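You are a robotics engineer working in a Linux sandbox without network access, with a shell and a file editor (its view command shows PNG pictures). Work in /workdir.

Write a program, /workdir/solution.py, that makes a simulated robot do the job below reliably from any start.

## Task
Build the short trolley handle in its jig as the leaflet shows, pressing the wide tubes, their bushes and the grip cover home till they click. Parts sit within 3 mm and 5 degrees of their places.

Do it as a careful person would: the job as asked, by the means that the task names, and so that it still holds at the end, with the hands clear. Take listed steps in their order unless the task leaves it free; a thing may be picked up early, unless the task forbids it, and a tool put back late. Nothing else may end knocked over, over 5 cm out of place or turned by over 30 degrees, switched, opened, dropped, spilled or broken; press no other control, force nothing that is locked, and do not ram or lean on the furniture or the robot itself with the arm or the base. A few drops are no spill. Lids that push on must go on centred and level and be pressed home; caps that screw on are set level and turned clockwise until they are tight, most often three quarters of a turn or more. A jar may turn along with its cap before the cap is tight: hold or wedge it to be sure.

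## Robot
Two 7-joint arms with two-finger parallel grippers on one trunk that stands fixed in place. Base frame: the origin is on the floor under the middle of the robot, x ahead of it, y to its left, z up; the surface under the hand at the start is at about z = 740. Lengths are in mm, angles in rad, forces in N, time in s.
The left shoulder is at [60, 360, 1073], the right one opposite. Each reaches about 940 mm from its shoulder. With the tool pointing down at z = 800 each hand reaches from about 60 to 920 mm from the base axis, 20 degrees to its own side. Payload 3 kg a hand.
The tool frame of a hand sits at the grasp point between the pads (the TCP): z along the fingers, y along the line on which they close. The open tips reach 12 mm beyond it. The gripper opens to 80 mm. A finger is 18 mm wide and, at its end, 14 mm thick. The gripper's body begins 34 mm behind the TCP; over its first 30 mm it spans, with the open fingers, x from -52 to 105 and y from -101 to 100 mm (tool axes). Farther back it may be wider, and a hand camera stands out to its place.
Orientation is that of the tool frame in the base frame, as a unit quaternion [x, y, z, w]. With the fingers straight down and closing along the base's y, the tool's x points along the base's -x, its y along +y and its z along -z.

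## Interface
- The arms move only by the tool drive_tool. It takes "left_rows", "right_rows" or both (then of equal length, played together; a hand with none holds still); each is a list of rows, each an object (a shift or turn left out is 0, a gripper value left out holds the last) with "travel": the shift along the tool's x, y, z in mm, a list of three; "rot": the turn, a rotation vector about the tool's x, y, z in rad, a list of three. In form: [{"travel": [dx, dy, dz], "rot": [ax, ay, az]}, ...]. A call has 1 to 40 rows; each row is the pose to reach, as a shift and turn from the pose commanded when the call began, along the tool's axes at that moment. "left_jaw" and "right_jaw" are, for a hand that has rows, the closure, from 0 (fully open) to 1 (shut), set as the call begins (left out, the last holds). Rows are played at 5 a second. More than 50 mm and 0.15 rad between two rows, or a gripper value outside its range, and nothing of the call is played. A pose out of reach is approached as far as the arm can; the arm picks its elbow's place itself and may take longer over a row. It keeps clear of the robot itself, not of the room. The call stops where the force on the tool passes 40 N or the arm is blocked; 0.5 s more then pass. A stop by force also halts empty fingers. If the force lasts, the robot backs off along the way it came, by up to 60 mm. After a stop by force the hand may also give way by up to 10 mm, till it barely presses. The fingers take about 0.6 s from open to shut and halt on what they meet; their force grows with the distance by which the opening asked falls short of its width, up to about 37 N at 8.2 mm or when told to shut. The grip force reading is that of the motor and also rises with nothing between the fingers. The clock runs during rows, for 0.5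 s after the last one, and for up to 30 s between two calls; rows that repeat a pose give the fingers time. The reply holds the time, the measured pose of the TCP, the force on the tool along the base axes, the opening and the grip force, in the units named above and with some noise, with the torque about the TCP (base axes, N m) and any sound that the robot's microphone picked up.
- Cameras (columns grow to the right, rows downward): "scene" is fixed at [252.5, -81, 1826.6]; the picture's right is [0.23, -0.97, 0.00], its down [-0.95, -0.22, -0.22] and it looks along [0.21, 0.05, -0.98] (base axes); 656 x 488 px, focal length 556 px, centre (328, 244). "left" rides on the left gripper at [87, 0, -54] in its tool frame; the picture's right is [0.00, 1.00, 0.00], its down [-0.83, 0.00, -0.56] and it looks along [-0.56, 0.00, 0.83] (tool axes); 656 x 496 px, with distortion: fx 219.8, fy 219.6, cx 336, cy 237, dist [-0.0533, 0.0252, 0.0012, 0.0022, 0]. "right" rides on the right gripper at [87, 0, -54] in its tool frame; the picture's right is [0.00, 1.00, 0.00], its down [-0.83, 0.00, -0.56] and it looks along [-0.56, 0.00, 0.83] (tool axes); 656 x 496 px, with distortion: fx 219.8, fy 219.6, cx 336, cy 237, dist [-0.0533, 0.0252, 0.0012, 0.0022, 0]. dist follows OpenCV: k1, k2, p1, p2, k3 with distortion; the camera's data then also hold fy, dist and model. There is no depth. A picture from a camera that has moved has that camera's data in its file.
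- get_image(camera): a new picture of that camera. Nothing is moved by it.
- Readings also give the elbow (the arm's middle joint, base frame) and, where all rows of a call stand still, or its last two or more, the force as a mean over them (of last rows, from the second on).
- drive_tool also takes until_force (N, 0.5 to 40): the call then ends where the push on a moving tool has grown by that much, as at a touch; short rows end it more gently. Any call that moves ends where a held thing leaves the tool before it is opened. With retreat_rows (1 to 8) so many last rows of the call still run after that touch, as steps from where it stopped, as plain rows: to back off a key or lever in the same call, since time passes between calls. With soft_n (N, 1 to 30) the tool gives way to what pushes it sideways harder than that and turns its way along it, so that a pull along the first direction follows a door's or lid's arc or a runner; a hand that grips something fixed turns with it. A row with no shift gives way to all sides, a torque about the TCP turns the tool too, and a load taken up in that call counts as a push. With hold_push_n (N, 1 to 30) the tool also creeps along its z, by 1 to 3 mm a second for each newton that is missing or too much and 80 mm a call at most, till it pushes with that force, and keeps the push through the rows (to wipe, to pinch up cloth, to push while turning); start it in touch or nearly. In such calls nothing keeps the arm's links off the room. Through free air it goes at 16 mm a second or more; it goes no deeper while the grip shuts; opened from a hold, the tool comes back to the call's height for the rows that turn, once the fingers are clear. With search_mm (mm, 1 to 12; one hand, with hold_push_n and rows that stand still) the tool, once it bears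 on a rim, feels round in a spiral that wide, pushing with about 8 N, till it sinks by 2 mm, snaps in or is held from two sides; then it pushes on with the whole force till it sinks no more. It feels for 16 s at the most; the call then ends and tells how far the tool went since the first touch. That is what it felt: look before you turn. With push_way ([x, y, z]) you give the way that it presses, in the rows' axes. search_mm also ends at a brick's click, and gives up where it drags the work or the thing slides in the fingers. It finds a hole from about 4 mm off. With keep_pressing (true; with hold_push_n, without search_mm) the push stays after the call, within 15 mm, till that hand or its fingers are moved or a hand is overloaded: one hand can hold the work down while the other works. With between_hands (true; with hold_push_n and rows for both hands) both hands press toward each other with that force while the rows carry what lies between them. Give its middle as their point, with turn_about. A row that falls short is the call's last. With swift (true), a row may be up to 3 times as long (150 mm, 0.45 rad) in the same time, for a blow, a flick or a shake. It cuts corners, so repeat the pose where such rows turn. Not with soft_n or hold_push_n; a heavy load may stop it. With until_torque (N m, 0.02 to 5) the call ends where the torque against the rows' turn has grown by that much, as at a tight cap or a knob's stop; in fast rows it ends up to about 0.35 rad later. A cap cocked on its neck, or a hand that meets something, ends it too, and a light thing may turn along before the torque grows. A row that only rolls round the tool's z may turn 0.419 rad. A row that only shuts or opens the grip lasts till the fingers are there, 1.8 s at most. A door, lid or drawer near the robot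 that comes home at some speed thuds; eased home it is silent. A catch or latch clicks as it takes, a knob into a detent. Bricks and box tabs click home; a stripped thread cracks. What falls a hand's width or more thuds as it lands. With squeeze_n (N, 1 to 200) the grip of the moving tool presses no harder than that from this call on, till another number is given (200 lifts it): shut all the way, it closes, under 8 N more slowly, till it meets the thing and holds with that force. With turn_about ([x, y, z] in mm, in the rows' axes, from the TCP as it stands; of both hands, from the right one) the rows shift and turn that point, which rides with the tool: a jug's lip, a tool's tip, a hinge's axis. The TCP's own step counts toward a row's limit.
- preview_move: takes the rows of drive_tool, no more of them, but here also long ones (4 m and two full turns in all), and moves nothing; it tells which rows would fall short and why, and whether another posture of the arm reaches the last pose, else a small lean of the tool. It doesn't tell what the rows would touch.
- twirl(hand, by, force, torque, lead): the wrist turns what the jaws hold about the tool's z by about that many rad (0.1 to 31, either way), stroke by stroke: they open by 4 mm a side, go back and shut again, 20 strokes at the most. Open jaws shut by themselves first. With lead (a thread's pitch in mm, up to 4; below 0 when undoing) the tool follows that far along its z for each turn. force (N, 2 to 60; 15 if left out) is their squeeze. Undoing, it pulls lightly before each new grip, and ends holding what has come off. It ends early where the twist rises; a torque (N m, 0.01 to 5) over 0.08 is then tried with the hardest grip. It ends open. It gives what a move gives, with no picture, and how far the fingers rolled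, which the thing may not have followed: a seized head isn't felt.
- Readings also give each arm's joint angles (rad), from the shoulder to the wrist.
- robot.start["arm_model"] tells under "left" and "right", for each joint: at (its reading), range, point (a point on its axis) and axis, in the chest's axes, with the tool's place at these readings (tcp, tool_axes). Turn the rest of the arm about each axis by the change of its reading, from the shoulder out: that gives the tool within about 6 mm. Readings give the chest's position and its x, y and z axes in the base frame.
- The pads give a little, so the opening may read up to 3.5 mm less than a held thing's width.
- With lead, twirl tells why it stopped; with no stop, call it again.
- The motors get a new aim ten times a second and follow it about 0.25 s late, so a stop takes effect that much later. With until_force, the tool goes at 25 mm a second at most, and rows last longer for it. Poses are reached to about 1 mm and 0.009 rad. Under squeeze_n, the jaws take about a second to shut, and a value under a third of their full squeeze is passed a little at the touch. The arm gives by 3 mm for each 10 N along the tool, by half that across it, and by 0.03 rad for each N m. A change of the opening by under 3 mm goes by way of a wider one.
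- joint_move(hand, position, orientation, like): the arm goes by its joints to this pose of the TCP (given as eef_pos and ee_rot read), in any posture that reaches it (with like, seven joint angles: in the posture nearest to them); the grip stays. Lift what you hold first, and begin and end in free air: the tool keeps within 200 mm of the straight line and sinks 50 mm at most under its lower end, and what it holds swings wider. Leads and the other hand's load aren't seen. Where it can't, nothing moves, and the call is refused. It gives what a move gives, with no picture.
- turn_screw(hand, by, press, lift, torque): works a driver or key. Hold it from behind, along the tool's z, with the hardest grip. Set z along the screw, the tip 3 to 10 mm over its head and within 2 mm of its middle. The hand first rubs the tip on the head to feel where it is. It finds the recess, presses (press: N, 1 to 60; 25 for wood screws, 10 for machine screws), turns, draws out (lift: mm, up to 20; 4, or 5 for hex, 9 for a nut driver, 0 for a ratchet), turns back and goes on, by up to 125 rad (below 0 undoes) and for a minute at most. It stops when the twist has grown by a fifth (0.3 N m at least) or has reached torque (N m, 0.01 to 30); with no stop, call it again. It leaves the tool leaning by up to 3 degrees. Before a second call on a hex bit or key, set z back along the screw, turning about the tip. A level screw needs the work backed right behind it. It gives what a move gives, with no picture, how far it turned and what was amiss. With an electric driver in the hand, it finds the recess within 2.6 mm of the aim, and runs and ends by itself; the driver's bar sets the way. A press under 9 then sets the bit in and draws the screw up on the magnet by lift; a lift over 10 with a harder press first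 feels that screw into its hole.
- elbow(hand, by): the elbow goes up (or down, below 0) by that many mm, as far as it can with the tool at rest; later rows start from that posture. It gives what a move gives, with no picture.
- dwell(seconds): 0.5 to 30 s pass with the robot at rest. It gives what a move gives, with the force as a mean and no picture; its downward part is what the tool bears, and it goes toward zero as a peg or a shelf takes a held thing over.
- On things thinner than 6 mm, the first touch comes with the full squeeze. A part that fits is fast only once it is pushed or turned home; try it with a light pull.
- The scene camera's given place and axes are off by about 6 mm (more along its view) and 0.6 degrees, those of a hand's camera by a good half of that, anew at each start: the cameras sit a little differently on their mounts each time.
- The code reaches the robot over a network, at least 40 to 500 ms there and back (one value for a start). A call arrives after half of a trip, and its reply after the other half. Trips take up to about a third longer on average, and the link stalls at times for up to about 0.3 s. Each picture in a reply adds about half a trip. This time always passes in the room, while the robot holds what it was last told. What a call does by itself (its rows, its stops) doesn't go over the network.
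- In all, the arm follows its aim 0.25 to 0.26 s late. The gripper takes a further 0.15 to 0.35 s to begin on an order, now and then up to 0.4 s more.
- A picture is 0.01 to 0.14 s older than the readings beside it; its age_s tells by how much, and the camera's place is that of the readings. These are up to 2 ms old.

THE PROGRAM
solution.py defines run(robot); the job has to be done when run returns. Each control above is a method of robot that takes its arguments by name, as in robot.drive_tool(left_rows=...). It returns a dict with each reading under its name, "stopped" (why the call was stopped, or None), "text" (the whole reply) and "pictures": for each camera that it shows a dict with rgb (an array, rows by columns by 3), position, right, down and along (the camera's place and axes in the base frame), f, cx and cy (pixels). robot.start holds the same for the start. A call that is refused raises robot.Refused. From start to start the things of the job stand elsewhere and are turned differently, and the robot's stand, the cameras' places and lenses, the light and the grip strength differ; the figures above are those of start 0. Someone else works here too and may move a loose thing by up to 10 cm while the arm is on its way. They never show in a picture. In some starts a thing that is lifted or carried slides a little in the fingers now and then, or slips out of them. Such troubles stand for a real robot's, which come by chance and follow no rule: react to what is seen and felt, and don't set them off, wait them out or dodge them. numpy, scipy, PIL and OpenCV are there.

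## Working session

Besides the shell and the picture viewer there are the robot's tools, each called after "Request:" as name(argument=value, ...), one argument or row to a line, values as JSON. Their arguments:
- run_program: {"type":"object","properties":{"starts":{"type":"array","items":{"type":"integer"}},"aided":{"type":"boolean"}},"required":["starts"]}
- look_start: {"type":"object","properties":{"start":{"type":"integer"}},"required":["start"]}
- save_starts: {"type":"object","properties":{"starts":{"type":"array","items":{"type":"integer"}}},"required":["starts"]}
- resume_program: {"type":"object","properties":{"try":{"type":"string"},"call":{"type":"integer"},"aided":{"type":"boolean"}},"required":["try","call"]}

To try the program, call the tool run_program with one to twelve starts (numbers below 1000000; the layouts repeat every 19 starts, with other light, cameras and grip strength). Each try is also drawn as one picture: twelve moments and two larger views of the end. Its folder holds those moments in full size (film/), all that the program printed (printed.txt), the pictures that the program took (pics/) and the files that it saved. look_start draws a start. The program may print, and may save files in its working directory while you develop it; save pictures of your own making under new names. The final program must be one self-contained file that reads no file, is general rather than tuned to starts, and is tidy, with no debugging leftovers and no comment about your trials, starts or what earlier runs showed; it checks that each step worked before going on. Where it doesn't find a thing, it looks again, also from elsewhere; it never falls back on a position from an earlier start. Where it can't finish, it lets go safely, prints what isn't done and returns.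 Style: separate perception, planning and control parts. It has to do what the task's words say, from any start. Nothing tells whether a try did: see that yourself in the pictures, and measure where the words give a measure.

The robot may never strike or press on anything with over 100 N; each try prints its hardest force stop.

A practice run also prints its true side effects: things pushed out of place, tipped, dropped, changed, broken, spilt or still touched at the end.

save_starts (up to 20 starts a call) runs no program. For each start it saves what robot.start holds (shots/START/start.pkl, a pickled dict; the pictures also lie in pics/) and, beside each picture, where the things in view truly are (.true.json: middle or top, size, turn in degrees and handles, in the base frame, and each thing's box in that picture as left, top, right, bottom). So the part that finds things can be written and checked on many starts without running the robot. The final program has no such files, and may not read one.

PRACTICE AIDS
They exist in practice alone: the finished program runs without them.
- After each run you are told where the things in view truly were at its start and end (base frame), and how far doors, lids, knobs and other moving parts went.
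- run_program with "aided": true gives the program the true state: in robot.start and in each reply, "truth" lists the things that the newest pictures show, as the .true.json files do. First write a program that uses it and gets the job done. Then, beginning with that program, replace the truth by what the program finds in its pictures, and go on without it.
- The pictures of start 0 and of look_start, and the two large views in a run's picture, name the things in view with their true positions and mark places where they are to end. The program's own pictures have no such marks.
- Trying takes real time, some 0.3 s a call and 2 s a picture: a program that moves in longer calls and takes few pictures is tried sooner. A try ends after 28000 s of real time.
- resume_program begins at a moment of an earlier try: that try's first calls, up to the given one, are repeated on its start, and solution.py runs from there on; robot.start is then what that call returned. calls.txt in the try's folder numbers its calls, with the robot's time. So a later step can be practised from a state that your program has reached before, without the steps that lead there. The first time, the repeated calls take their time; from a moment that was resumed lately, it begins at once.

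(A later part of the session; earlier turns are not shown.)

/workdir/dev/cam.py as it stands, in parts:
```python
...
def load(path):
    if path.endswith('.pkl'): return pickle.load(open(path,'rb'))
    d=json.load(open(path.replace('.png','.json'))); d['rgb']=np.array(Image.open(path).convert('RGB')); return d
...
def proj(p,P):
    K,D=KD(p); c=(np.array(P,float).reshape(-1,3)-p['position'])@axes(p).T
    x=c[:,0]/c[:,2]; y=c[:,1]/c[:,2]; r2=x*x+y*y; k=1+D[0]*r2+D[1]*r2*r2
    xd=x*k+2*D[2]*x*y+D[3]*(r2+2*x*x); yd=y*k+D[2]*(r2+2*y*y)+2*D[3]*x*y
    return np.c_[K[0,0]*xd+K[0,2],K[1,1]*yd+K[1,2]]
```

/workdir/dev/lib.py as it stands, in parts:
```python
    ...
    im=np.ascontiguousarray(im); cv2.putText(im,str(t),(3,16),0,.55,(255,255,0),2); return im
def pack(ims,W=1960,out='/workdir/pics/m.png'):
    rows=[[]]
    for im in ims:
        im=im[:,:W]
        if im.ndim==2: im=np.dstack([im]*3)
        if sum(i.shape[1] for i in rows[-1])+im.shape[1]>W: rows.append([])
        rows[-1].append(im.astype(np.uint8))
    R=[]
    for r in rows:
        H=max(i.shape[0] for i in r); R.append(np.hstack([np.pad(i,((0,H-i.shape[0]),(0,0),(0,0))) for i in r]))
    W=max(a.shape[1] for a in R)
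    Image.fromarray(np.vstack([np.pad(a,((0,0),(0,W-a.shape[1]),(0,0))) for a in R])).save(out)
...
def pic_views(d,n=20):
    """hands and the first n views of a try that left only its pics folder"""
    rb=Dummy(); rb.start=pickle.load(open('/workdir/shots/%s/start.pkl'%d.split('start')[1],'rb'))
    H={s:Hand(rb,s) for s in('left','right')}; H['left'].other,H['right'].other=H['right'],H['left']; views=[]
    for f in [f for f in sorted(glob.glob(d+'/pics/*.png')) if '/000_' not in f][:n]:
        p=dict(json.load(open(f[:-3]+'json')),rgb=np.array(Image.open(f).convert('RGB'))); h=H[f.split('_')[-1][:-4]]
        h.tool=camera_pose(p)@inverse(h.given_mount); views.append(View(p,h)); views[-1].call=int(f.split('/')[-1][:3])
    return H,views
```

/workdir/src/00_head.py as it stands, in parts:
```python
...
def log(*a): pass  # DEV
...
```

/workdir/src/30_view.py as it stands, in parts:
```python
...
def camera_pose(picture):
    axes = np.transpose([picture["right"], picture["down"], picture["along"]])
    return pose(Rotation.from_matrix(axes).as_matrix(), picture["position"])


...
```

View /workdir/runs/029_start200/film.png

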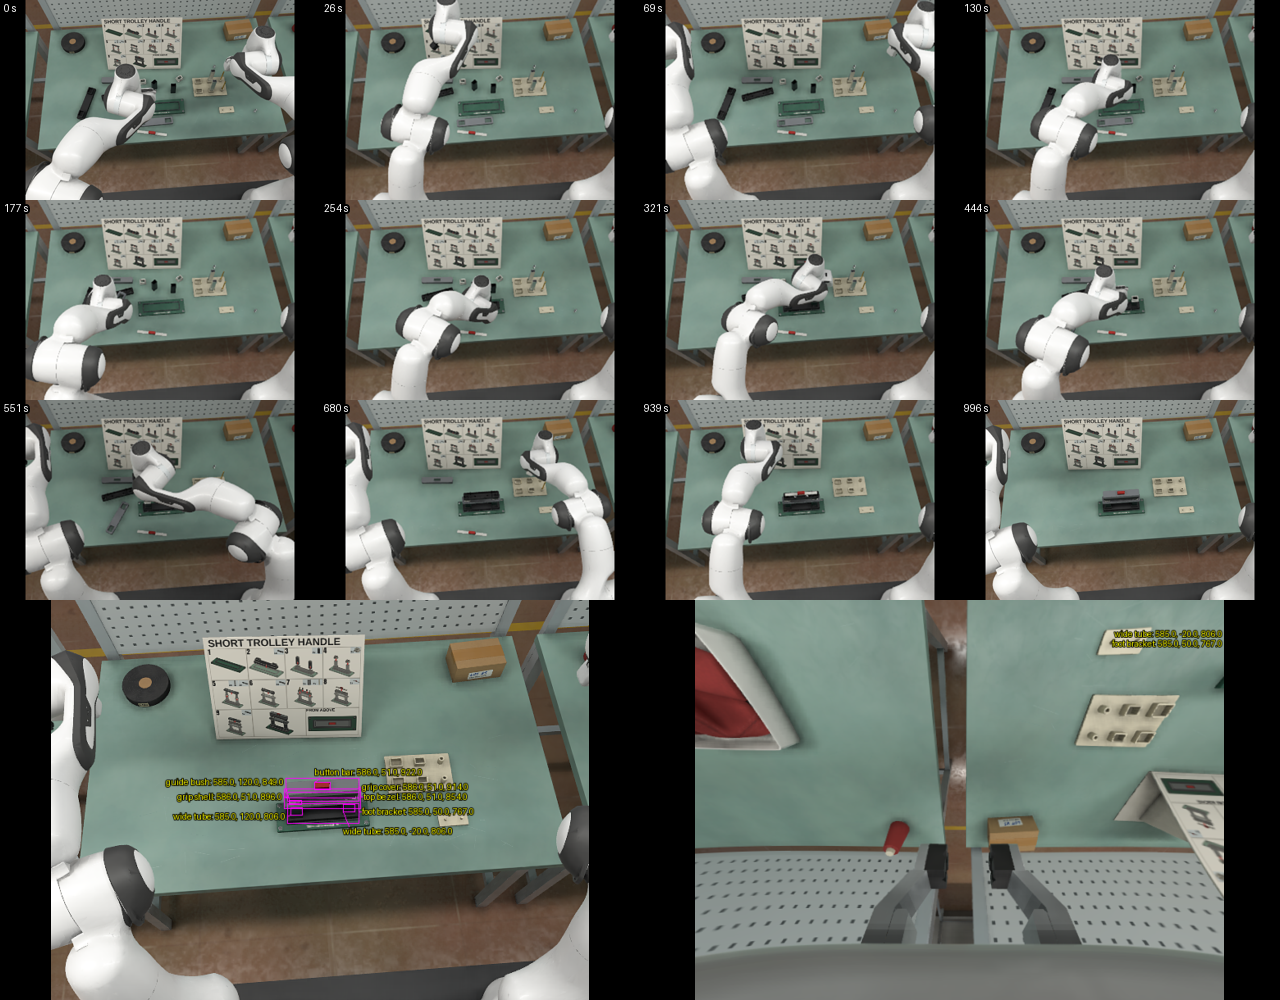

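```bash
cd /workdir; cat > dev/inner.py <<'E'
"""inner.py DIR:x:y ... -> pics/m.png : crops of the shell from the last near pictures of each try"""
import sys,glob,json,numpy as np,cv2
rows=[]
for a in sys.argv[1:]:
    d,x,y=a.split(':'); d=glob.glob('/workdir/runs/'+d)[0]; c=np.array([float(x),float(y),905.]); tiles=[]
    for f in sorted(glob.glob(d+'/pics/*.png'),key=lambda f:int(f.split('/')[-1].split('_')[0])):
        if 'scene' in f: continue
        p=json.load(open(f[:-3]+'json')); R=np.array([p['right'],p['down'],p['along']]); q=R@(c-p['position'])
        if q[2]<60 or np.linalg.norm(q)>260 or np.linalg.norm(q)<150 or abs(q[0]/q[2])>0.6 or not -0.6<q[1]/q[2]<-0.15: continue
        # virtual camera that looks at the shell, z up
        w=(c-p['position']); dist=np.linalg.norm(w); w/=dist; r=np.array([0,-1.,0]); r-=w*(w@r); r/=np.linalg.norm(r); dn=np.cross(w,r)
        if dn[2]>0: r,dn=-r,-dn
        W,H=320,130; u,v=np.meshgrid(np.arange(W)-W/2,np.arange(H)-H/2); s=1/(1.5*dist)
        rays=(w+u[...,None]*s*r+v[...,None]*s*dn)@R.T
        px=cv2.projectPoints(rays.reshape(-1,3),np.zeros(3),np.zeros(3),np.array([[p['f'],0,p['cx']],[0,p['fy'],p['cy']],[0,0,1.]]),np.array(p['dist'],float))[0].reshape(H,W,2).astype('f')
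        t=cv2.remap(cv2.imread(f),px,None,cv2.INTER_CUBIC); t=(255*(t/255.)**0.7).astype('u1'); cv2.putText(t,d.split('start')[1]+' '+f.split('/')[-1][:5],(2,11),0,.4,(0,255,255)); tiles.append(t)
    tiles=tiles[-5:]; rows.append(np.hstack(tiles+[0*tiles[0]]*(5-len(tiles))))
cv2.imwrite('/workdir/pics/m.png',np.vstack(rows))
E
python dev/inner.py 029_start200:586:51 029_start201:635:199 029_start202:636:49 029_start203:586:150 029_start204:536:51
```

```text
(no output)
```

View /workdir/pics/m.png

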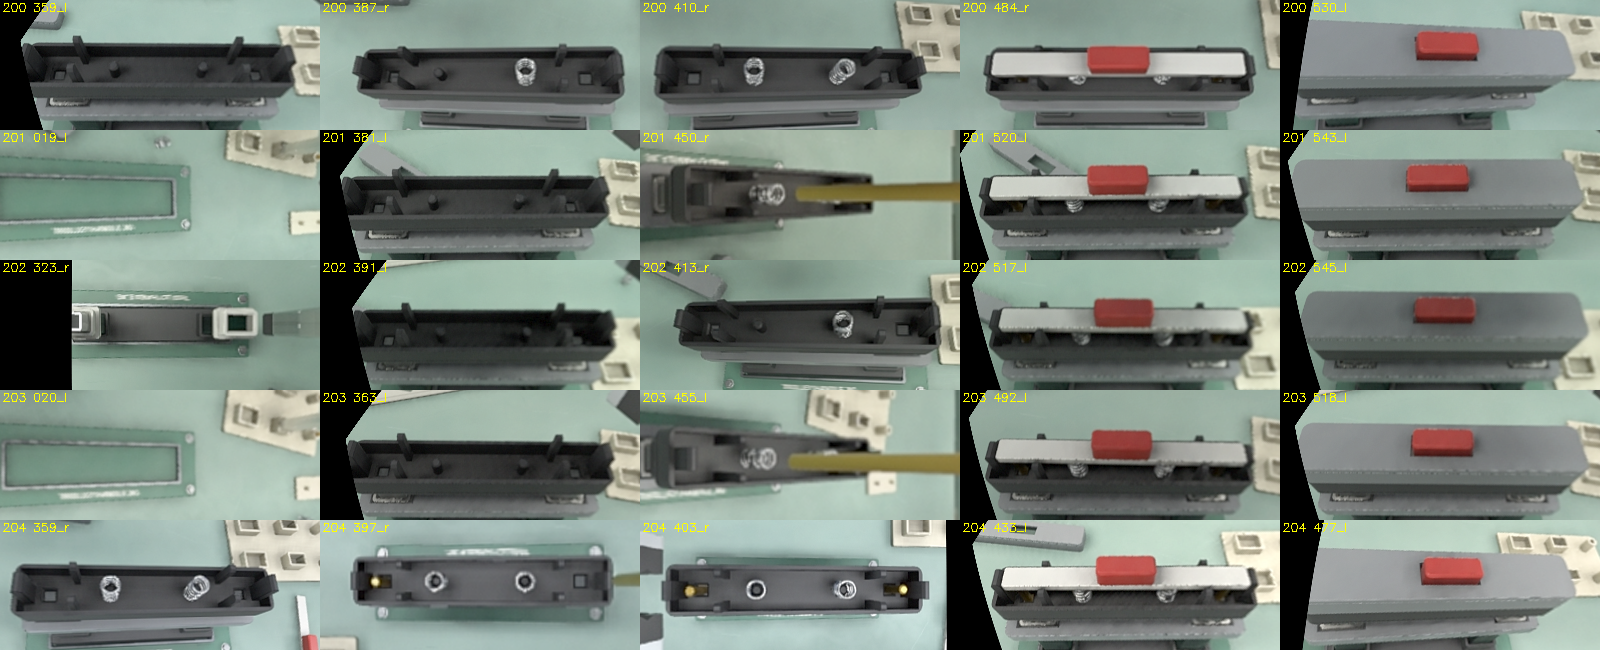

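```bash
cd /workdir; cat > dev/inner.py <<'E'
"""inner.py DIR:x:y ... -> pics/m.png : for each try the picture that best shows both rod heads"""
import sys,glob,json,numpy as np,cv2
out=[]
for a in sys.argv[1:]:
    d,x,y=a.split(':'); d=glob.glob('/workdir/runs/'+d)[0]; c=np.array([float(x),float(y),905.]); best=(-9,None)
    for f in sorted(glob.glob(d+'/pics/*.png'),key=lambda f:int(f.split('/')[-1].split('_')[0]))[-70:]:
        if 'scene' in f: continue
        p=json.load(open(f[:-3]+'json')); R=np.array([p['right'],p['down'],p['along']]); q=R@(c-p['position'])
        if q[2]<60 or np.linalg.norm(q)>300: continue
        K=np.array([[p['f'],0,p['cx']],[0,p['fy'],p['cy']],[0,0,1.]]); proj=lambda P:cv2.projectPoints(P.reshape(-1,3),np.zeros(3),np.zeros(3),K,np.array(p['dist'],float))[0].astype('f')
        im=cv2.imread(f); br=np.log(im[...,2]+12.)-np.log(im[...,0]+12.); sc=[]
        for s in (70,-70):
            u,v=proj(R@(c+[0,s,3]-p['position'])).ravel().astype(int); sc.append(br[v-4:v+5,u-4:u+5].max() if 4<u<650 and 4<v<400 else -1)
        if min(sc)<=best[0]: continue
        w=(c-p['position']); dist=np.linalg.norm(w); w/=dist; r=np.array([0,-1.,0]); r-=w*(w@r); r/=np.linalg.norm(r); dn=np.cross(w,r)
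        W,H=400,150; u,v=np.meshgrid(np.arange(W)-W/2,np.arange(H)-H/2); s=1/(1.9*dist)
        t=cv2.remap(im,proj((w+u[...,None]*s*r+v[...,None]*s*dn)@R.T).reshape(H,W,2),None,cv2.INTER_CUBIC); t=(255*(t/255.)**0.7).astype('u1')
        cv2.putText(t,d.split('start')[1]+' '+f.split('/')[-1][:5],(2,11),0,.4,(0,0,255)); best=(min(sc),t)
    out.append(best[1])
out+=[0*out[0]]*(-len(out)%3)
cv2.imwrite('/workdir/pics/m.png',np.vstack([np.hstack(out[i:i+3]) for i in range(0,len(out),3)]))
E
python dev/inner.py 029_start200:586:51 029_start201:635:199 029_start202:636:49 029_start203:586:150 029_start204:536:51
```

```text
(no output)
```

View /workdir/pics/m.png

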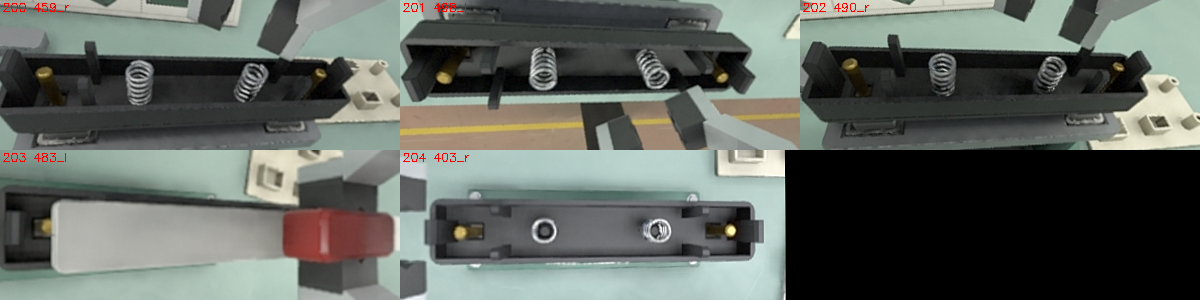

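```bash
cd /workdir; sed -i 's/br=np.log(im\[...,2\]+12.)/br=np.log(im[...,1]+12.)/' dev/inner.py; cp solution.py keep/solution_029.py
```

```text
(no output)
```

Request:
run_program(
  starts=[205,206,207,208,209],
  aided=false,
)

```text
start 205: the program ran to its end; ended at 939 s after 457 calls; force stops 0; side effects: none; picture: runs/030_start205/film.png
truly, at the start (base frame, mm): foot bracket middle [478.0, 392.0, 757.0], turned -90.0 degrees; top bezel middle [556.0, 396.0, 746.0], turned -104.0 degrees; grip shell middle [461.0, 166.0, 762.0], turned 100.0 degrees; button bar middle [455.0, -299.0, 750.0], turned 59.0 degrees; narrow tube middle [614.0, -162.0, 808.0], turned -87.0 degrees; push rod middle [616.0, -222.0, 800.0], turned -87.0 degrees; return spring middle [506.0, -20.0, 751.0], turned -108.0 degrees; narrow tube middle [674.0, -159.0, 808.0], turned -87.0 degrees; push rod middle [676.0, -219.0, 800.0], turned -87.0 degrees; return spring middle [678.0, -2.0, 751.0], turned -141.0 degrees; grip cover middle [726.0, 277.0, 749.0], turned -124.0 degrees; wide tube middle [536.0, -172.0, 780.0], turned -180.0 degrees; guide bush middle [464.0, 3.0, 751.0], turned 101.0 degrees; wide tube middle [775.0, -116.0, 780.0], turned -140.0 degrees; guide bush middle [676.0, 112.0, 751.0], turned 24.0 degrees; tube stand middle [643.0, -156.0, 755.0], turned -87.0 degrees
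truly, at the end (base frame, mm): foot bracket middle [586.0, 100.0, 767.0], turned -90.0 degrees; top bezel middle [586.0, 100.0, 854.0], turned -90.0 degrees; grip shell middle [586.0, 100.0, 896.0], turned 90.0 degrees; button bar middle [586.0, 100.0, 922.0], turned 90.0 degrees; narrow tube middle [586.0, 170.0, 826.0], turned -90.0 degrees; narrow tube middle [586.0, 30.0, 826.0], turned -90.0 degrees; grip cover middle [586.0, 100.0, 914.0], turned -90.0 degrees; wide tube middle [586.0, 30.0, 806.0], turned -90.0 degrees; guide bush middle [586.0, 170.0, 849.0], turned 89.0 degrees; wide tube middle [586.0, 170.0, 806.0], turned -90.0 degrees; guide bush middle [586.0, 30.0, 849.0], turned 90.0 degrees
The handle is built.

start 206: the program ran to its end; ended at 882 s after 441 calls; force stops 0; side effects: none; picture: runs/030_start206/film.png
truly, at the start (base frame, mm): foot bracket middle [626.0, 118.0, 757.0], turned -126.0 degrees; top bezel middle [629.0, 332.0, 746.0], turned -80.0 degrees; grip shell middle [720.0, 329.0, 762.0], turned -90.0 degrees; button bar middle [634.0, -196.0, 750.0], turned -78.0 degrees; narrow tube middle [786.0, -196.0, 808.0], turned -98.0 degrees; push rod middle [778.0, -255.0, 800.0], turned -98.0 degrees; return spring middle [698.0, -211.0, 751.0], turned 79.0 degrees; narrow tube middle [846.0, -204.0, 808.0], turned -98.0 degrees; push rod middle [837.0, -264.0, 800.0], turned -98.0 degrees; return spring middle [907.0, -326.0, 751.0], turned -173.0 degrees; grip cover middle [855.0, 352.0, 749.0], turned -162.0 degrees; wide tube middle [892.0, 101.0, 780.0], turned 164.0 degrees; guide bush middle [613.0, -29.0, 751.0], turned 23.0 degrees; wide tube middle [582.0, -82.0, 780.0], turned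 -107.0 degrees; guide bush middle [637.0, -393.0, 751.0], turned -106.0 degrees; spring stand middle [695.0, -302.0, 748.0], turned -90.0 degrees
truly, at the end (base frame, mm): foot bracket middle [735.0, 50.0, 767.0], turned -90.0 degrees; top bezel middle [736.0, 51.0, 854.0], turned -90.0 degrees; grip shell middle [736.0, 51.0, 896.0], turned -90.0 degrees; button bar middle [737.0, 51.0, 922.0], turned -90.0 degrees; narrow tube middle [736.0, -19.0, 826.0], turned -90.0 degrees; narrow tube middle [736.0, 121.0, 826.0], turned -90.0 degrees; grip cover middle [736.0, 51.0, 914.0], turned 90.0 degrees; wide tube middle [735.0, 120.0, 806.0], turned 90.0 degrees; guide bush middle [736.0, 120.0, 849.0], turned -90.0 degrees; wide tube middle [736.0, -20.0, 806.0], turned -90.0 degrees; guide bush middle [736.0, -20.0, 849.0], turned -90.0 degrees
wide tube: the part lies otherwise than it seemed
The handle is built.

start 207: the program ran to its end; ended at 884 s after 462 calls; force stops 0; side effects: none; picture: runs/030_start207/film.png
truly, at the start (base frame, mm): foot bracket middle [466.0, 335.0, 757.0], turned -79.0 degrees; top bezel middle [542.0, 325.0, 746.0], turned -92.0 degrees; grip shell middle [622.0, 364.0, 762.0], turned -85.0 degrees; button bar middle [508.0, -175.0, 750.0], turned -48.0 degrees; narrow tube middle [639.0, -228.0, 808.0], turned -90.0 degrees; push rod middle [638.0, -288.0, 800.0], turned -90.0 degrees; return spring middle [584.0, -283.0, 751.0], turned -55.0 degrees; narrow tube middle [699.0, -228.0, 808.0], turned -90.0 degrees; push rod middle [698.0, -288.0, 800.0], turned -90.0 degrees; return spring middle [445.0, -349.0, 751.0], turned -120.0 degrees; grip cover middle [702.0, 211.0, 749.0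], turned 90.0 degrees; wide tube middle [771.0, 94.0, 780.0], turned -81.0 degrees; guide bush middle [684.0, 48.0, 751.0], turned -175.0 degrees; wide tube middle [482.0, 179.0, 780.0], turned 60.0 degrees; guide bush middle [717.0, -24.0, 751.0], turned -58.0 degrees; spring stand middle [545.0, -302.0, 748.0], turned -90.0 degrees
truly, at the end (base frame, mm): foot bracket middle [585.0, 50.0, 767.0], turned -90.0 degrees; top bezel middle [584.0, 51.0, 854.0], turned -90.0 degrees; grip shell middle [585.0, 51.0, 896.0], turned -90.0 degrees; button bar middle [585.0, 51.0, 922.0], turned -90.0 degrees; narrow tube middle [585.0, 121.0, 826.0], turned -90.0 degrees; narrow tube middle [585.0, -19.0, 826.0], turned -90.0 degrees; grip cover middle [585.0, 51.0, 914.0], turned 90.0 degrees; wide tube middle [585.0, -20.0, 806.0], turned -90.0 degrees; guide bush middle [585.0, 120.0, 849.0], turned -90.0 degrees; wide tube middle [585.0, 120.0, 806.0], turned 90.0 degrees; guide bush middle [585.0, -20.0, 849.0], turned -90.0 degrees
The handle is built.

start 208: the program ran to its end; ended at 926 s after 424 calls; force stops 0; side effects: none; picture: runs/030_start208/film.png
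truly, at the start (base frame, mm): foot bracket middle [451.0, 314.0, 757.0], turned -93.0 degrees; top bezel middle [552.0, 440.0, 746.0], turned -87.0 degrees; grip shell middle [623.0, 356.0, 762.0], turned -84.0 degrees; button bar middle [473.0, 46.0, 750.0], turned 42.0 degrees; narrow tube middle [628.0, -185.0, 808.0], turned -94.0 degrees; push rod middle [624.0, -244.0, 800.0], turned -94.0 degrees; return spring middle [652.0, -23.0, 751.0], turned -73.0 degrees; narrow tube middle [688.0, -189.0, 808.0], turned -94.0 degrees; push rod middle [684.0, -249.0, 800.0], turned -94.0 degrees; return spring middle [697.0, -19.0, 751.0], turned -6.0 degrees; grip cover middle [705.0, 356.0, 749.0], turned -92.0 degrees; wide tube middle [660.0, -369.0, 780.0], turned -136.0 degrees; guide bush middle [670.0, 155.0, 751.0], turned 11.0 degrees; wide tube middle [787.0, -147.0, 780.0], turned 27.0 degrees; guide bush middle [442.0, -191.0, 751.0], turned -10.0 degrees; spring stand middle [545.0, -252.0, 748.0], turned -90.0 degrees
truly, at the end (base frame, mm): foot bracket middle [585.0, 99.0, 767.0], turned -90.0 degrees; top bezel middle [585.0, 99.0, 854.0], turned -90.0 degrees; grip shell middle [585.0, 99.0, 896.0], turned -90.0 degrees; button bar middle [585.0, 99.0, 922.0], turned 90.0 degrees; narrow tube middle [585.0, 169.0, 826.0], turned -90.0 degrees; narrow tube middle [585.0, 29.0, 826.0], turned -90.0 degrees; grip cover middle [585.0, 99.0, 914.0], turned -90.0 degrees; wide tube middle [585.0, 29.0, 806.0], turned -90.0 degrees; guide bush middle [585.0, 29.0, 849.0], turned 90.0 degrees; wide tube middle [585.0, 169.0, 806.0], turned -90.0 degrees; guide bush middle [585.0, 169.0, 849.0], turned 90.0 degrees
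The handle is built.

start 209: the program ran to its end; ended at 932 s after 490 calls; force stops 0; side effects: none; picture: runs/030_start209/film.png
truly, at the start (base frame, mm): foot bracket middle [419.0, 268.0, 757.0], turned -96.0 degrees; top bezel middle [505.0, 308.0, 746.0], turned -88.0 degrees; grip shell middle [577.0, 226.0, 762.0], turned 88.0 degrees; button bar middle [444.0, -226.0, 750.0], turned 174.0 degrees; narrow tube middle [576.0, -276.0, 808.0], turned -88.0 degrees; push rod middle [579.0, -336.0, 800.0], turned -88.0 degrees; return spring middle [460.0, -271.0, 751.0], turned 56.0 degrees; narrow tube middle [636.0, -274.0, 808.0], turned -88.0 degrees; push rod middle [639.0, -334.0, 800.0], turned -88.0 degrees; return spring middle [786.0, -329.0, 751.0], turned -7.0 degrees; grip cover middle [677.0, 150.0, 749.0], turned 68.0 degrees; wide tube middle [627.0, -130.0, 780.0], turned -136.0 degrees; guide bush middle [414.0, -67.0, 751.0], turned 110.0 degrees; wide tube middle [712.0, -20.0, 780.0], turned 39.0 degrees; guide bush middle [734.0, -306.0, 751.0], turned 178.0 degrees; spring stand middle [495.0, -352.0, 748.0], turned -90.0 degrees
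truly, at the end (base frame, mm): foot bracket middle [535.0, 0.0, 767.0], turned -90.0 degrees; top bezel middle [535.0, 0.0, 854.0], turned -90.0 degrees; grip shell middle [535.0, 0.0, 896.0], turned 90.0 degrees; button bar middle [536.0, 0.0, 922.0], turned -90.0 degrees; narrow tube middle [535.0, 70.0, 826.0], turned -90.0 degrees; grip cover middle [535.0, 0.0, 914.0], turned 90.0 degrees; wide tube middle [535.0, -70.0, 806.0], turned -90.0 degrees; guide bush middle [535.0, -70.0, 849.0], turned 90.0 degrees; wide tube middle [535.0, 70.0, 806.0], turned 90.0 degrees; guide bush middle [535.0, 70.0, 849.0], turned 90.0 degrees
narrow tube: the part slipped out of the fingers
grip shell: the part has slid in the fingers
return spring: the part slipped out of the fingers
The handle is built.
```

```bash
cd /workdir; python dev/inner.py 029_start203:586:150 030_start205:586:100 030_start206:736:51 030_start207:585:51 030_start208:585:99 030_start209:535:0
```

```text
(no output)
```

View /workdir/pics/m.png

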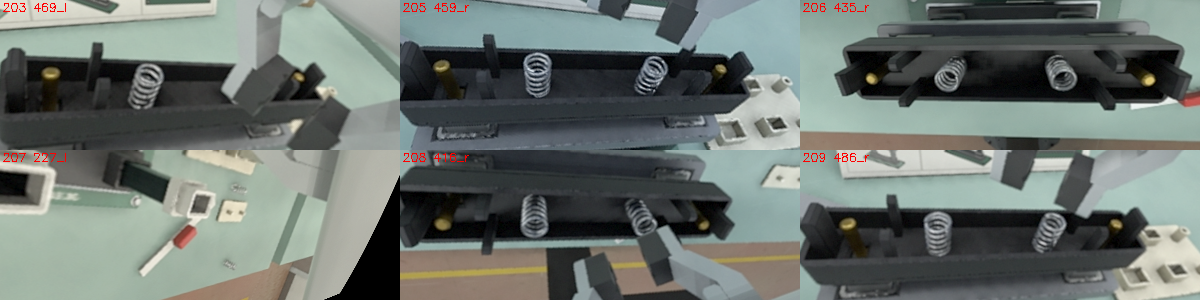

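```bash
cd /workdir; sed -i 's/\[-70:\]/[-26:]/' dev/inner.py; python dev/inner.py 030_start207:585:51; cp pics/m.png pics/m1.png; ls runs/030_start207/pics/*.png | tail -22 | xargs -n1 basename | tr '\n' ' '
```

```text
401_right.png 403_right.png 407_right.png 414_right.png 425_right.png 427_right.png 429_right.png 431_right.png 435_right.png 443_right.png 452_right.png 454_right.png 458_left.png 463_left.png 473_left.png 481_left.png 483_left.png 485_left.png 489_left.png 499_left.png 506_left.png 508_left.png 
```

View /workdir/pics/m1.png

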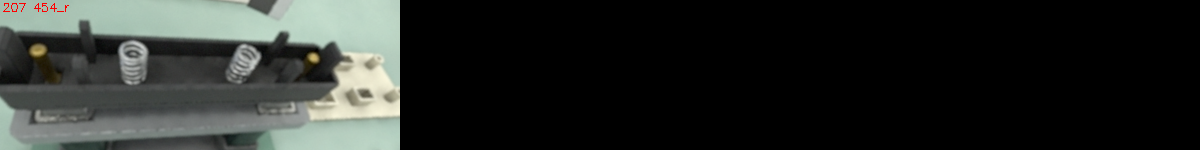

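Request:
run_program(
  starts=[210,211,212,213,214],
  aided=false,
)

```text
start 210: the program ran to its end; ended at 821 s after 435 calls; force stops 0; side effects: none; picture: runs/031_start210/film.png
truly, at the start (base frame, mm): foot bracket middle [503.0, 475.0, 757.0], turned -95.0 degrees; top bezel middle [594.0, 476.0, 746.0], turned -85.0 degrees; grip shell middle [663.0, 481.0, 762.0], turned -87.0 degrees; button bar middle [801.0, -263.0, 750.0], turned -134.0 degrees; narrow tube middle [711.0, -67.0, 808.0], turned -83.0 degrees; push rod middle [718.0, -126.0, 800.0], turned -83.0 degrees; return spring middle [583.0, -38.0, 751.0], turned -164.0 degrees; narrow tube middle [770.0, -60.0, 808.0], turned -83.0 degrees; push rod middle [777.0, -119.0, 800.0], turned -83.0 degrees; return spring middle [815.0, 112.0, 751.0], turned -149.0 degrees; grip cover middle [808.0, 365.0, 749.0], turned -89.0 degrees; wide tube middle [599.0, 22.0, 750.0], turned -82.0 degrees; guide bush middle [524.0, 302.0, 751.0], turned 48.0 degrees; wide tube middle [530.0, 241.0, 780.0], turned -151.0 degrees; guide bush middle [525.0, -290.0, 751.0], turned 58.0 degrees; spring stand middle [595.0, -152.0, 748.0], turned -90.0 degrees
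truly, at the end (base frame, mm): foot bracket middle [636.0, 200.0, 767.0], turned -90.0 degrees; top bezel middle [636.0, 200.0, 854.0], turned -90.0 degrees; grip shell middle [636.0, 199.0, 896.0], turned -90.0 degrees; button bar middle [636.0, 200.0, 922.0], turned -90.0 degrees; narrow tube middle [636.0, 130.0, 826.0], turned -90.0 degrees; narrow tube middle [636.0, 270.0, 826.0], turned -90.0 degrees; grip cover middle [636.0, 199.0, 914.0], turned -90.0 degrees; wide tube middle [636.0, 270.0, 806.0], turned -89.0 degrees; guide bush middle [636.0, 130.0, 849.0], turned 90.0 degrees; wide tube middle [636.0, 130.0, 806.0], turned 90.0 degrees; guide bush middle [636.0, 270.0, 849.0], turned 90.0 degrees
The handle is built.

start 211: the program ran to its end; ended at 832 s after 420 calls; force stops 0; side effects: none; picture: runs/031_start211/film.png
truly, at the start (base frame, mm): foot bracket middle [459.0, 417.0, 757.0], turned -95.0 degrees; top bezel middle [593.0, 519.0, 746.0], turned 92.0 degrees; grip shell middle [599.0, 332.0, 762.0], turned 147.0 degrees; button bar middle [454.0, -204.0, 750.0], turned -82.0 degrees; narrow tube middle [657.0, -32.0, 808.0], turned -118.0 degrees; push rod middle [629.0, -85.0, 800.0], turned -118.0 degrees; return spring middle [497.0, 118.0, 751.0], turned -97.0 degrees; narrow tube middle [710.0, -60.0, 808.0], turned -118.0 degrees; push rod middle [682.0, -113.0, 800.0], turned -118.0 degrees; return spring middle [740.0, -245.0, 751.0], turned 59.0 degrees; grip cover middle [746.0, 523.0, 749.0], turned 51.0 degrees; wide tube middle [486.0, 179.0, 780.0], turned 91.0 degrees; guide bush middle [703.0, 209.0, 751.0], turned -149.0 degrees; wide tube middle [695.0, -242.0, 780.0], turned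 -143.0 degrees; guide bush middle [481.0, -62.0, 751.0], turned -49.0 degrees; spring stand middle [545.0, -202.0, 748.0], turned -90.0 degrees
truly, at the end (base frame, mm): foot bracket middle [585.0, 149.0, 767.0], turned 90.0 degrees; top bezel middle [586.0, 149.0, 854.0], turned 90.0 degrees; grip shell middle [585.0, 149.0, 896.0], turned 90.0 degrees; button bar middle [586.0, 149.0, 922.0], turned -90.0 degrees; narrow tube middle [585.0, 79.0, 826.0], turned -90.0 degrees; narrow tube middle [585.0, 219.0, 826.0], turned -90.0 degrees; grip cover middle [586.0, 149.0, 914.0], turned -90.0 degrees; wide tube middle [585.0, 219.0, 806.0], turned 90.0 degrees; guide bush middle [585.0, 219.0, 849.0], turned -91.0 degrees; wide tube middle [585.0, 79.0, 806.0], turned -90.0 degrees; guide bush middle [585.0, 79.0, 849.0], turned -90.0 degrees
The handle is built.

start 212: the program ran to its end; ended at 801 s after 411 calls; force stops 0; side effects: none; picture: runs/031_start212/film.png
truly, at the start (base frame, mm): foot bracket middle [414.0, 187.0, 757.0], turned -88.0 degrees; top bezel middle [569.0, 405.0, 746.0], turned -23.0 degrees; grip shell middle [567.0, 246.0, 762.0], turned 89.0 degrees; button bar middle [420.0, -384.0, 750.0], turned -86.0 degrees; narrow tube middle [627.0, -227.0, 808.0], turned -96.0 degrees; push rod middle [621.0, -287.0, 800.0], turned -96.0 degrees; return spring middle [672.0, -398.0, 751.0], turned 60.0 degrees; narrow tube middle [687.0, -233.0, 808.0], turned -96.0 degrees; push rod middle [681.0, -293.0, 800.0], turned -96.0 degrees; return spring middle [410.0, -140.0, 751.0], turned -68.0 degrees; grip cover middle [664.0, 204.0, 749.0], turned 63.0 degrees; wide tube middle [412.0, -64.0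, 780.0], turned -155.0 degrees; guide bush middle [682.0, 30.0, 751.0], turned -127.0 degrees; wide tube middle [424.0, 2.0, 780.0], turned -10.0 degrees; guide bush middle [618.0, -72.0, 751.0], turned -53.0 degrees; spring stand middle [495.0, -352.0, 748.0], turned -90.0 degrees
truly, at the end (base frame, mm): foot bracket middle [535.0, 0.0, 767.0], turned -90.0 degrees; top bezel middle [535.0, 0.0, 854.0], turned -90.0 degrees; grip shell middle [535.0, 0.0, 896.0], turned 90.0 degrees; button bar middle [535.0, 0.0, 922.0], turned -90.0 degrees; narrow tube middle [535.0, -70.0, 826.0], turned -90.0 degrees; narrow tube middle [535.0, 70.0, 826.0], turned -90.0 degrees; grip cover middle [535.0, 0.0, 914.0], turned 90.0 degrees; wide tube middle [535.0, -70.0, 806.0], turned -90.0 degrees; guide bush middle [535.0, 70.0, 849.0], turned -90.0 degrees; wide tube middle [535.0, 70.0, 806.0], turned 90.0 degrees; guide bush middle [535.0, -70.0, 849.0], turned -90.0 degrees
The handle is built.

start 213: the program ran to its end; ended at 1094 s after 550 calls; force stops 0; side effects: none; picture: runs/031_start213/film.png
truly, at the start (base frame, mm): foot bracket middle [461.0, 416.0, 757.0], turned -97.0 degrees; top bezel middle [543.0, 446.0, 746.0], turned -97.0 degrees; grip shell middle [621.0, 451.0, 762.0], turned -85.0 degrees; button bar middle [476.0, 129.0, 750.0], turned -80.0 degrees; narrow tube middle [640.0, -87.0, 808.0], turned -99.0 degrees; push rod middle [630.0, -146.0, 800.0], turned -99.0 degrees; return spring middle [855.0, -74.0, 751.0], turned 35.0 degrees; narrow tube middle [699.0, -96.0, 808.0], turned -99.0 degrees; push rod middle [689.0, -156.0, 800.0], turned -99.0 degrees; return spring middle [412.0, 230.0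, 751.0], turned 169.0 degrees; grip cover middle [722.0, 440.0, 749.0], turned -107.0 degrees; wide tube middle [697.0, -254.0, 750.0], turned 19.0 degrees; guide bush middle [748.0, 90.0, 751.0], turned 97.0 degrees; wide tube middle [744.0, 306.0, 780.0], turned 133.0 degrees; guide bush middle [515.0, -260.0, 751.0], turned -95.0 degrees; spring stand middle [545.0, -152.0, 748.0], turned -90.0 degrees
truly, at the end (base frame, mm): foot bracket middle [586.0, 200.0, 767.0], turned 90.0 degrees; top bezel middle [586.0, 200.0, 854.0], turned -90.0 degrees; grip shell middle [586.0, 200.0, 896.0], turned -90.0 degrees; button bar middle [586.0, 199.0, 922.0], turned -90.0 degrees; narrow tube middle [586.0, 130.0, 826.0], turned -90.0 degrees; narrow tube middle [586.0, 270.0, 826.0], turned -90.0 degrees; grip cover middle [586.0, 200.0, 914.0], turned -90.0 degrees; wide tube middle [586.0, 270.0, 806.0], turned 90.0 degrees; guide bush middle [586.0, 130.0, 849.0], turned 90.0 degrees; wide tube middle [586.0, 130.0, 806.0], turned 90.0 degrees; guide bush middle [586.0, 270.0, 849.0], turned -90.0 degrees
guide bush: the part is not where it was
The handle is built.

start 214: the program ran to its end; ended at 1025 s after 476 calls; force stops 0; side effects: none; picture: runs/031_start214/film.png
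truly, at the start (base frame, mm): foot bracket middle [466.0, 191.0, 757.0], turned -99.0 degrees; top bezel middle [558.0, 299.0, 746.0], turned -89.0 degrees; grip shell middle [619.0, 244.0, 762.0], turned -94.0 degrees; button bar middle [564.0, -135.0, 750.0], turned 173.0 degrees; narrow tube middle [647.0, -273.0, 808.0], turned -92.0 degrees; push rod middle [644.0, -333.0, 800.0], turned -92.0 degrees; return spring middle [790.0, -262.0, 751.0], turned 150.0 degrees; narrow tube middle [707.0, -275.0, 808.0], turned -92.0 degrees; push rod middle [704.0, -335.0, 800.0], turned -92.0 degrees; return spring middle [529.0, -263.0, 751.0], turned -56.0 degrees; grip cover middle [804.0, 302.0, 749.0], turned 29.0 degrees; wide tube middle [441.0, -292.0, 780.0], turned 39.0 degrees; guide bush middle [463.0, -217.0, 751.0], turned -109.0 degrees; wide tube middle [786.0, -357.0, 780.0], turned -6.0 degrees; guide bush middle [611.0, -420.0, 751.0], turned -54.0 degrees; spring stand middle [545.0, -352.0, 748.0], turned -90.0 degrees
truly, at the end (base frame, mm): foot bracket middle [585.0, 0.0, 767.0], turned -90.0 degrees; top bezel middle [585.0, 1.0, 854.0], turned -90.0 degrees; grip shell middle [585.0, 0.0, 896.0], turned -90.0 degrees; button bar middle [585.0, 0.0, 922.0], turned 89.0 degrees; narrow tube middle [585.0, 70.0, 826.0], turned -90.0 degrees; narrow tube middle [585.0, -70.0, 826.0], turned -90.0 degrees; grip cover middle [585.0, 0.0, 914.0], turned -90.0 degrees; wide tube middle [585.0, 70.0, 806.0], turned 90.0 degrees; guide bush middle [585.0, 70.0, 849.0], turned -90.0 degrees; wide tube middle [585.0, -70.0, 806.0], turned 90.0 degrees; guide bush middle [585.0, -70.0, 849.0], turned -90.0 degrees
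grip cover: the part is not where it was
The handle is built.
```

Request:
run_program(
  starts=[215,216,217,218,219],
  aided=false,
)

```text
start 215: the program ran to its end; ended at 1049 s after 501 calls; force stops 0; side effects: none; picture: runs/032_start215/film.png
truly, at the start (base frame, mm): foot bracket middle [514.0, 313.0, 757.0], turned 100.0 degrees; top bezel middle [619.0, 428.0, 746.0], turned -92.0 degrees; grip shell middle [781.0, 242.0, 762.0], turned 89.0 degrees; button bar middle [517.0, -177.0, 750.0], turned -72.0 degrees; narrow tube middle [679.0, -111.0, 808.0], turned -96.0 degrees; push rod middle [673.0, -171.0, 800.0], turned -96.0 degrees; return spring middle [497.0, 97.0, 751.0], turned -175.0 degrees; narrow tube middle [739.0, -118.0, 808.0], turned -96.0 degrees; push rod middle [733.0, -177.0, 800.0], turned -96.0 degrees; return spring middle [846.0, 5.0, 751.0], turned 19.0 degrees; grip cover middle [709.0, 335.0, 749.0], turned 100.0 degrees; wide tube middle [822.0, -65.0, 780.0], turned -14.0 degrees; guide bush middle [609.0, -292.0, 751.0], turned 126.0 degrees; wide tube middle [833.0, 165.0, 780.0], turned 176.0 degrees; guide bush middle [749.0, 82.0, 751.0], turned -49.0 degrees; spring stand middle [595.0, -202.0, 748.0], turned -90.0 degrees
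truly, at the end (base frame, mm): foot bracket middle [635.0, 150.0, 767.0], turned 90.0 degrees; top bezel middle [635.0, 150.0, 854.0], turned -90.0 degrees; grip shell middle [635.0, 150.0, 896.0], turned 90.0 degrees; button bar middle [635.0, 149.0, 922.0], turned -90.0 degrees; narrow tube middle [635.0, 220.0, 826.0], turned -90.0 degrees; narrow tube middle [635.0, 80.0, 826.0], turned -90.0 degrees; grip cover middle [635.0, 150.0, 914.0], turned 90.0 degrees; wide tube middle [635.0, 220.0, 806.0], turned 90.0 degrees; guide bush middle [635.0, 220.0, 849.0], turned 90.0 degrees; wide tube middle [635.0, 80.0, 806.0], turned 90.0 degrees; guide bush middle [635.0, 80.0, 849.0], turned -90.0 degrees
grip shell: the part is not where it was
The handle is built.

start 216: the program ran to its end; ended at 952 s after 442 calls; force stops 0; side effects: none; picture: runs/032_start216/film.png
truly, at the start (base frame, mm): foot bracket middle [514.0, 402.0, 757.0], turned -87.0 degrees; top bezel middle [590.0, 443.0, 746.0], turned 83.0 degrees; grip shell middle [667.0, 355.0, 762.0], turned -89.0 degrees; button bar middle [516.0, -85.0, 750.0], turned 94.0 degrees; narrow tube middle [713.0, -146.0, 808.0], turned -72.0 degrees; push rod middle [731.0, -203.0, 800.0], turned -72.0 degrees; return spring middle [535.0, -207.0, 751.0], turned 10.0 degrees; narrow tube middle [770.0, -128.0, 808.0], turned -72.0 degrees; push rod middle [788.0, -185.0, 800.0], turned -72.0 degrees; return spring middle [551.0, 26.0, 751.0], turned -168.0 degrees; grip cover middle [857.0, 269.0, 749.0], turned 30.0 degrees; wide tube middle [600.0, -106.0, 780.0], turned -90.0 degrees; guide bush middle [486.0, 66.0, 751.0], turned 47.0 degrees; wide tube middle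 [529.0, 126.0, 750.0], turned 83.0 degrees; guide bush middle [610.0, -366.0, 751.0], turned -116.0 degrees; spring stand middle [595.0, -252.0, 748.0], turned -90.0 degrees
truly, at the end (base frame, mm): foot bracket middle [636.0, 100.0, 767.0], turned -90.0 degrees; top bezel middle [636.0, 100.0, 854.0], turned 90.0 degrees; grip shell middle [636.0, 100.0, 896.0], turned -90.0 degrees; button bar middle [637.0, 99.0, 922.0], turned 90.0 degrees; grip cover middle [636.0, 100.0, 914.0], turned -90.0 degrees; wide tube middle [636.0, 30.0, 806.0], turned -90.0 degrees
grip shell: the part has slid in the fingers
return spring: the part is not where it was
The handle is built.

start 217: the program ran to its end; ended at 4060 s after 1816 calls; force stops 0; side effects: none; picture: runs/032_start217/film.png
truly, at the start (base frame, mm): foot bracket middle [402.0, 286.0, 757.0], turned -94.0 degrees; top bezel middle [508.0, 341.0, 746.0], turned 92.0 degrees; grip shell middle [566.0, 315.0, 762.0], turned -89.0 degrees; button bar middle [589.0, -459.0, 750.0], turned -6.0 degrees; narrow tube middle [586.0, -219.0, 808.0], turned -82.0 degrees; push rod middle [595.0, -278.0, 800.0], turned -82.0 degrees; return spring middle [663.0, 42.0, 751.0], turned -80.0 degrees; narrow tube middle [646.0, -210.0, 808.0], turned -82.0 degrees; push rod middle [654.0, -270.0, 800.0], turned -82.0 degrees; return spring middle [614.0, -49.0, 751.0], turned 13.0 degrees; grip cover middle [665.0, 254.0, 749.0], turned 97.0 degrees; wide tube middle [559.0, -371.0, 780.0], turned -122.0 degrees; guide bush middle [449.0, -160.0, 751.0], turned 165.0 degrees; wide tube middle [655.0, -358.0, 780.0], turned -176.0 degrees; guide bush middle [420.0, 50.0, 751.0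], turned -154.0 degrees; spring stand middle [495.0, -302.0, 748.0], turned -90.0 degrees
truly, at the end (base frame, mm): foot bracket middle [535.0, 50.0, 767.0], turned -90.0 degrees; top bezel middle [536.0, 50.0, 854.0], turned 90.0 degrees; grip shell middle [535.0, 50.0, 896.0], turned -90.0 degrees; button bar middle [589.0, -459.0, 750.0], turned -6.0 degrees; narrow tube middle [535.0, -20.0, 826.0], turned -90.0 degrees; push rod middle [555.0, -146.0, 751.0], turned 9.0 degrees; return spring middle [535.0, 81.0, 901.0], turned 5.0 degrees; narrow tube middle [536.0, 120.0, 826.0], turned -90.0 degrees; return spring middle [535.0, 20.0, 901.0], turned -19.0 degrees; grip cover middle [665.0, 254.0, 749.0], turned 97.0 degrees; wide tube middle [535.0, -20.0, 806.0], turned -90.0 degrees; wide tube middle [535.0, 120.0, 806.0], turned 90.0 degrees; guide bush middle [535.0, -20.0, 849.0], turned -90.0 degrees
guide bush: the part has slid in the fingers
top bezel: the part slipped out of the fingers
return spring: the part is not where it was
push rod: the part slipped out of the fingers
push rod: the part is not to be found, or not to be got at
push rod: the part is not to be found, or not to be got at
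push rod: the part is not to be found, or not to be got at
push rod: the part is not to be found, or not to be got at
push rod: the part is not to be found, or not to be got at
push rod: the part is not to be found, or not to be got at
push rod: the part is not to be found, or not to be got at
push rod: the part is not to be found, or not to be got at
push rod: the part is not to be found, or not to be got at
push rod: the part is not to be found, or not to be got at
push rod: the part is not to be found, or not to be got at
push rod: the part is not to be found, or not to be got at
push rod: the part is not to be found, or not to be got at
push rod: the part is not to be found, or not to be got at
push rod: the part is not to be found, or not to be got at
push rod: the part is not to be found, or not to be got at
Giving up: the push rod could not be fitted
Not fitted: push rod, button bar, grip cover

start 218: the program ran to its end; ended at 1047 s after 488 calls; force stops 0; side effects: none; picture: runs/032_start218/film.png
truly, at the start (base frame, mm): foot bracket middle [470.0, 420.0, 757.0], turned 95.0 degrees; top bezel middle [463.0, 148.0, 746.0], turned 113.0 degrees; grip shell middle [585.0, 243.0, 762.0], turned -72.0 degrees; button bar middle [523.0, -90.0, 750.0], turned -78.0 degrees; narrow tube middle [628.0, -277.0, 808.0], turned -89.0 degrees; push rod middle [630.0, -337.0, 800.0], turned -89.0 degrees; return spring middle [696.0, -49.0, 751.0], turned -171.0 degrees; narrow tube middle [688.0, -276.0, 808.0], turned -89.0 degrees; push rod middle [690.0, -336.0, 800.0], turned -89.0 degrees; return spring middle [778.0, -279.0, 751.0], turned -179.0 degrees; grip cover middle [737.0, 304.0, 749.0], turned -68.0 degrees;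 wide tube middle [445.0, -160.0, 780.0], turned 49.0 degrees; guide bush middle [459.0, -34.0, 751.0], turned 168.0 degrees; wide tube middle [755.0, -142.0, 780.0], turned 143.0 degrees; guide bush middle [833.0, -225.0, 751.0], turned 90.0 degrees
truly, at the end (base frame, mm): foot bracket middle [585.0, 0.0, 767.0], turned 90.0 degrees; top bezel middle [584.0, 0.0, 854.0], turned 90.0 degrees; grip shell middle [585.0, 0.0, 896.0], turned -90.0 degrees; button bar middle [584.0, 0.0, 922.0], turned -90.0 degrees; narrow tube middle [585.0, -70.0, 826.0], turned -90.0 degrees; narrow tube middle [585.0, 70.0, 826.0], turned -90.0 degrees; grip cover middle [585.0, 0.0, 914.0], turned -90.0 degrees; wide tube middle [585.0, 70.0, 806.0], turned 90.0 degrees; guide bush middle [585.0, 70.0, 849.0], turned 90.0 degrees; wide tube middle [585.0, -70.0, 806.0], turned 90.0 degrees; guide bush middle [585.0, -70.0, 849.0], turned 90.0 degrees
top bezel: the part slipped out of the fingers
The handle is built.

start 219: the program ran to its end; ended at 1462 s after 719 calls; force stops 0; side effects: none; picture: runs/032_start219/film.png
truly, at the start (base frame, mm): foot bracket middle [637.0, 455.0, 757.0], turned -19.0 degrees; top bezel middle [504.0, 90.0, 746.0], turned 92.0 degrees; grip shell middle [674.0, 283.0, 762.0], turned 102.0 degrees; button bar middle [443.0, 109.0, 750.0], turned 78.0 degrees; narrow tube middle [661.0, -233.0, 808.0], turned -91.0 degrees; push rod middle [660.0, -293.0, 800.0], turned -91.0 degrees; return spring middle [815.0, -275.0, 751.0], turned -73.0 degrees; narrow tube middle [721.0, -234.0, 808.0], turned -91.0 degrees; push rod middle [720.0, -294.0, 800.0], turned -91.0 degrees; return spring middle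 [525.0, -454.0, 751.0], turned 22.0 degrees; grip cover middle [768.0, 286.0, 749.0], turned -94.0 degrees; wide tube middle [677.0, -23.0, 780.0], turned -93.0 degrees; guide bush middle [748.0, 142.0, 751.0], turned -88.0 degrees; wide tube middle [704.0, 79.0, 780.0], turned -52.0 degrees; guide bush middle [752.0, -66.0, 751.0], turned 119.0 degrees; spring stand middle [545.0, -302.0, 748.0], turned -90.0 degrees
truly, at the end (base frame, mm): foot bracket middle [585.0, 49.0, 767.0], turned -90.0 degrees; top bezel middle [585.0, 49.0, 854.0], turned 90.0 degrees; grip shell middle [586.0, 49.0, 896.0], turned 90.0 degrees; button bar middle [586.0, 49.0, 922.0], turned 90.0 degrees; narrow tube middle [585.0, -21.0, 826.0], turned -90.0 degrees; narrow tube middle [586.0, 119.0, 826.0], turned 90.0 degrees; grip cover middle [586.0, 49.0, 914.0], turned -90.0 degrees; wide tube middle [585.0, 119.0, 806.0], turned 90.0 degrees; guide bush middle [585.0, 119.0, 849.0], turned -90.0 degrees; wide tube middle [585.0, -21.0, 806.0], turned 90.0 degrees; guide bush middle [585.0, -21.0, 849.0], turned 90.0 degrees
narrow tube: the part slipped out of the fingers
narrow tube: the part slipped out of the fingers
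top bezel: the part slipped out of the fingers
return spring: the part is not where it was
button bar: the part has slid in the fingers
grip cover: the part has slid in the fingers
grip cover: no click was heard
The handle is built.
```

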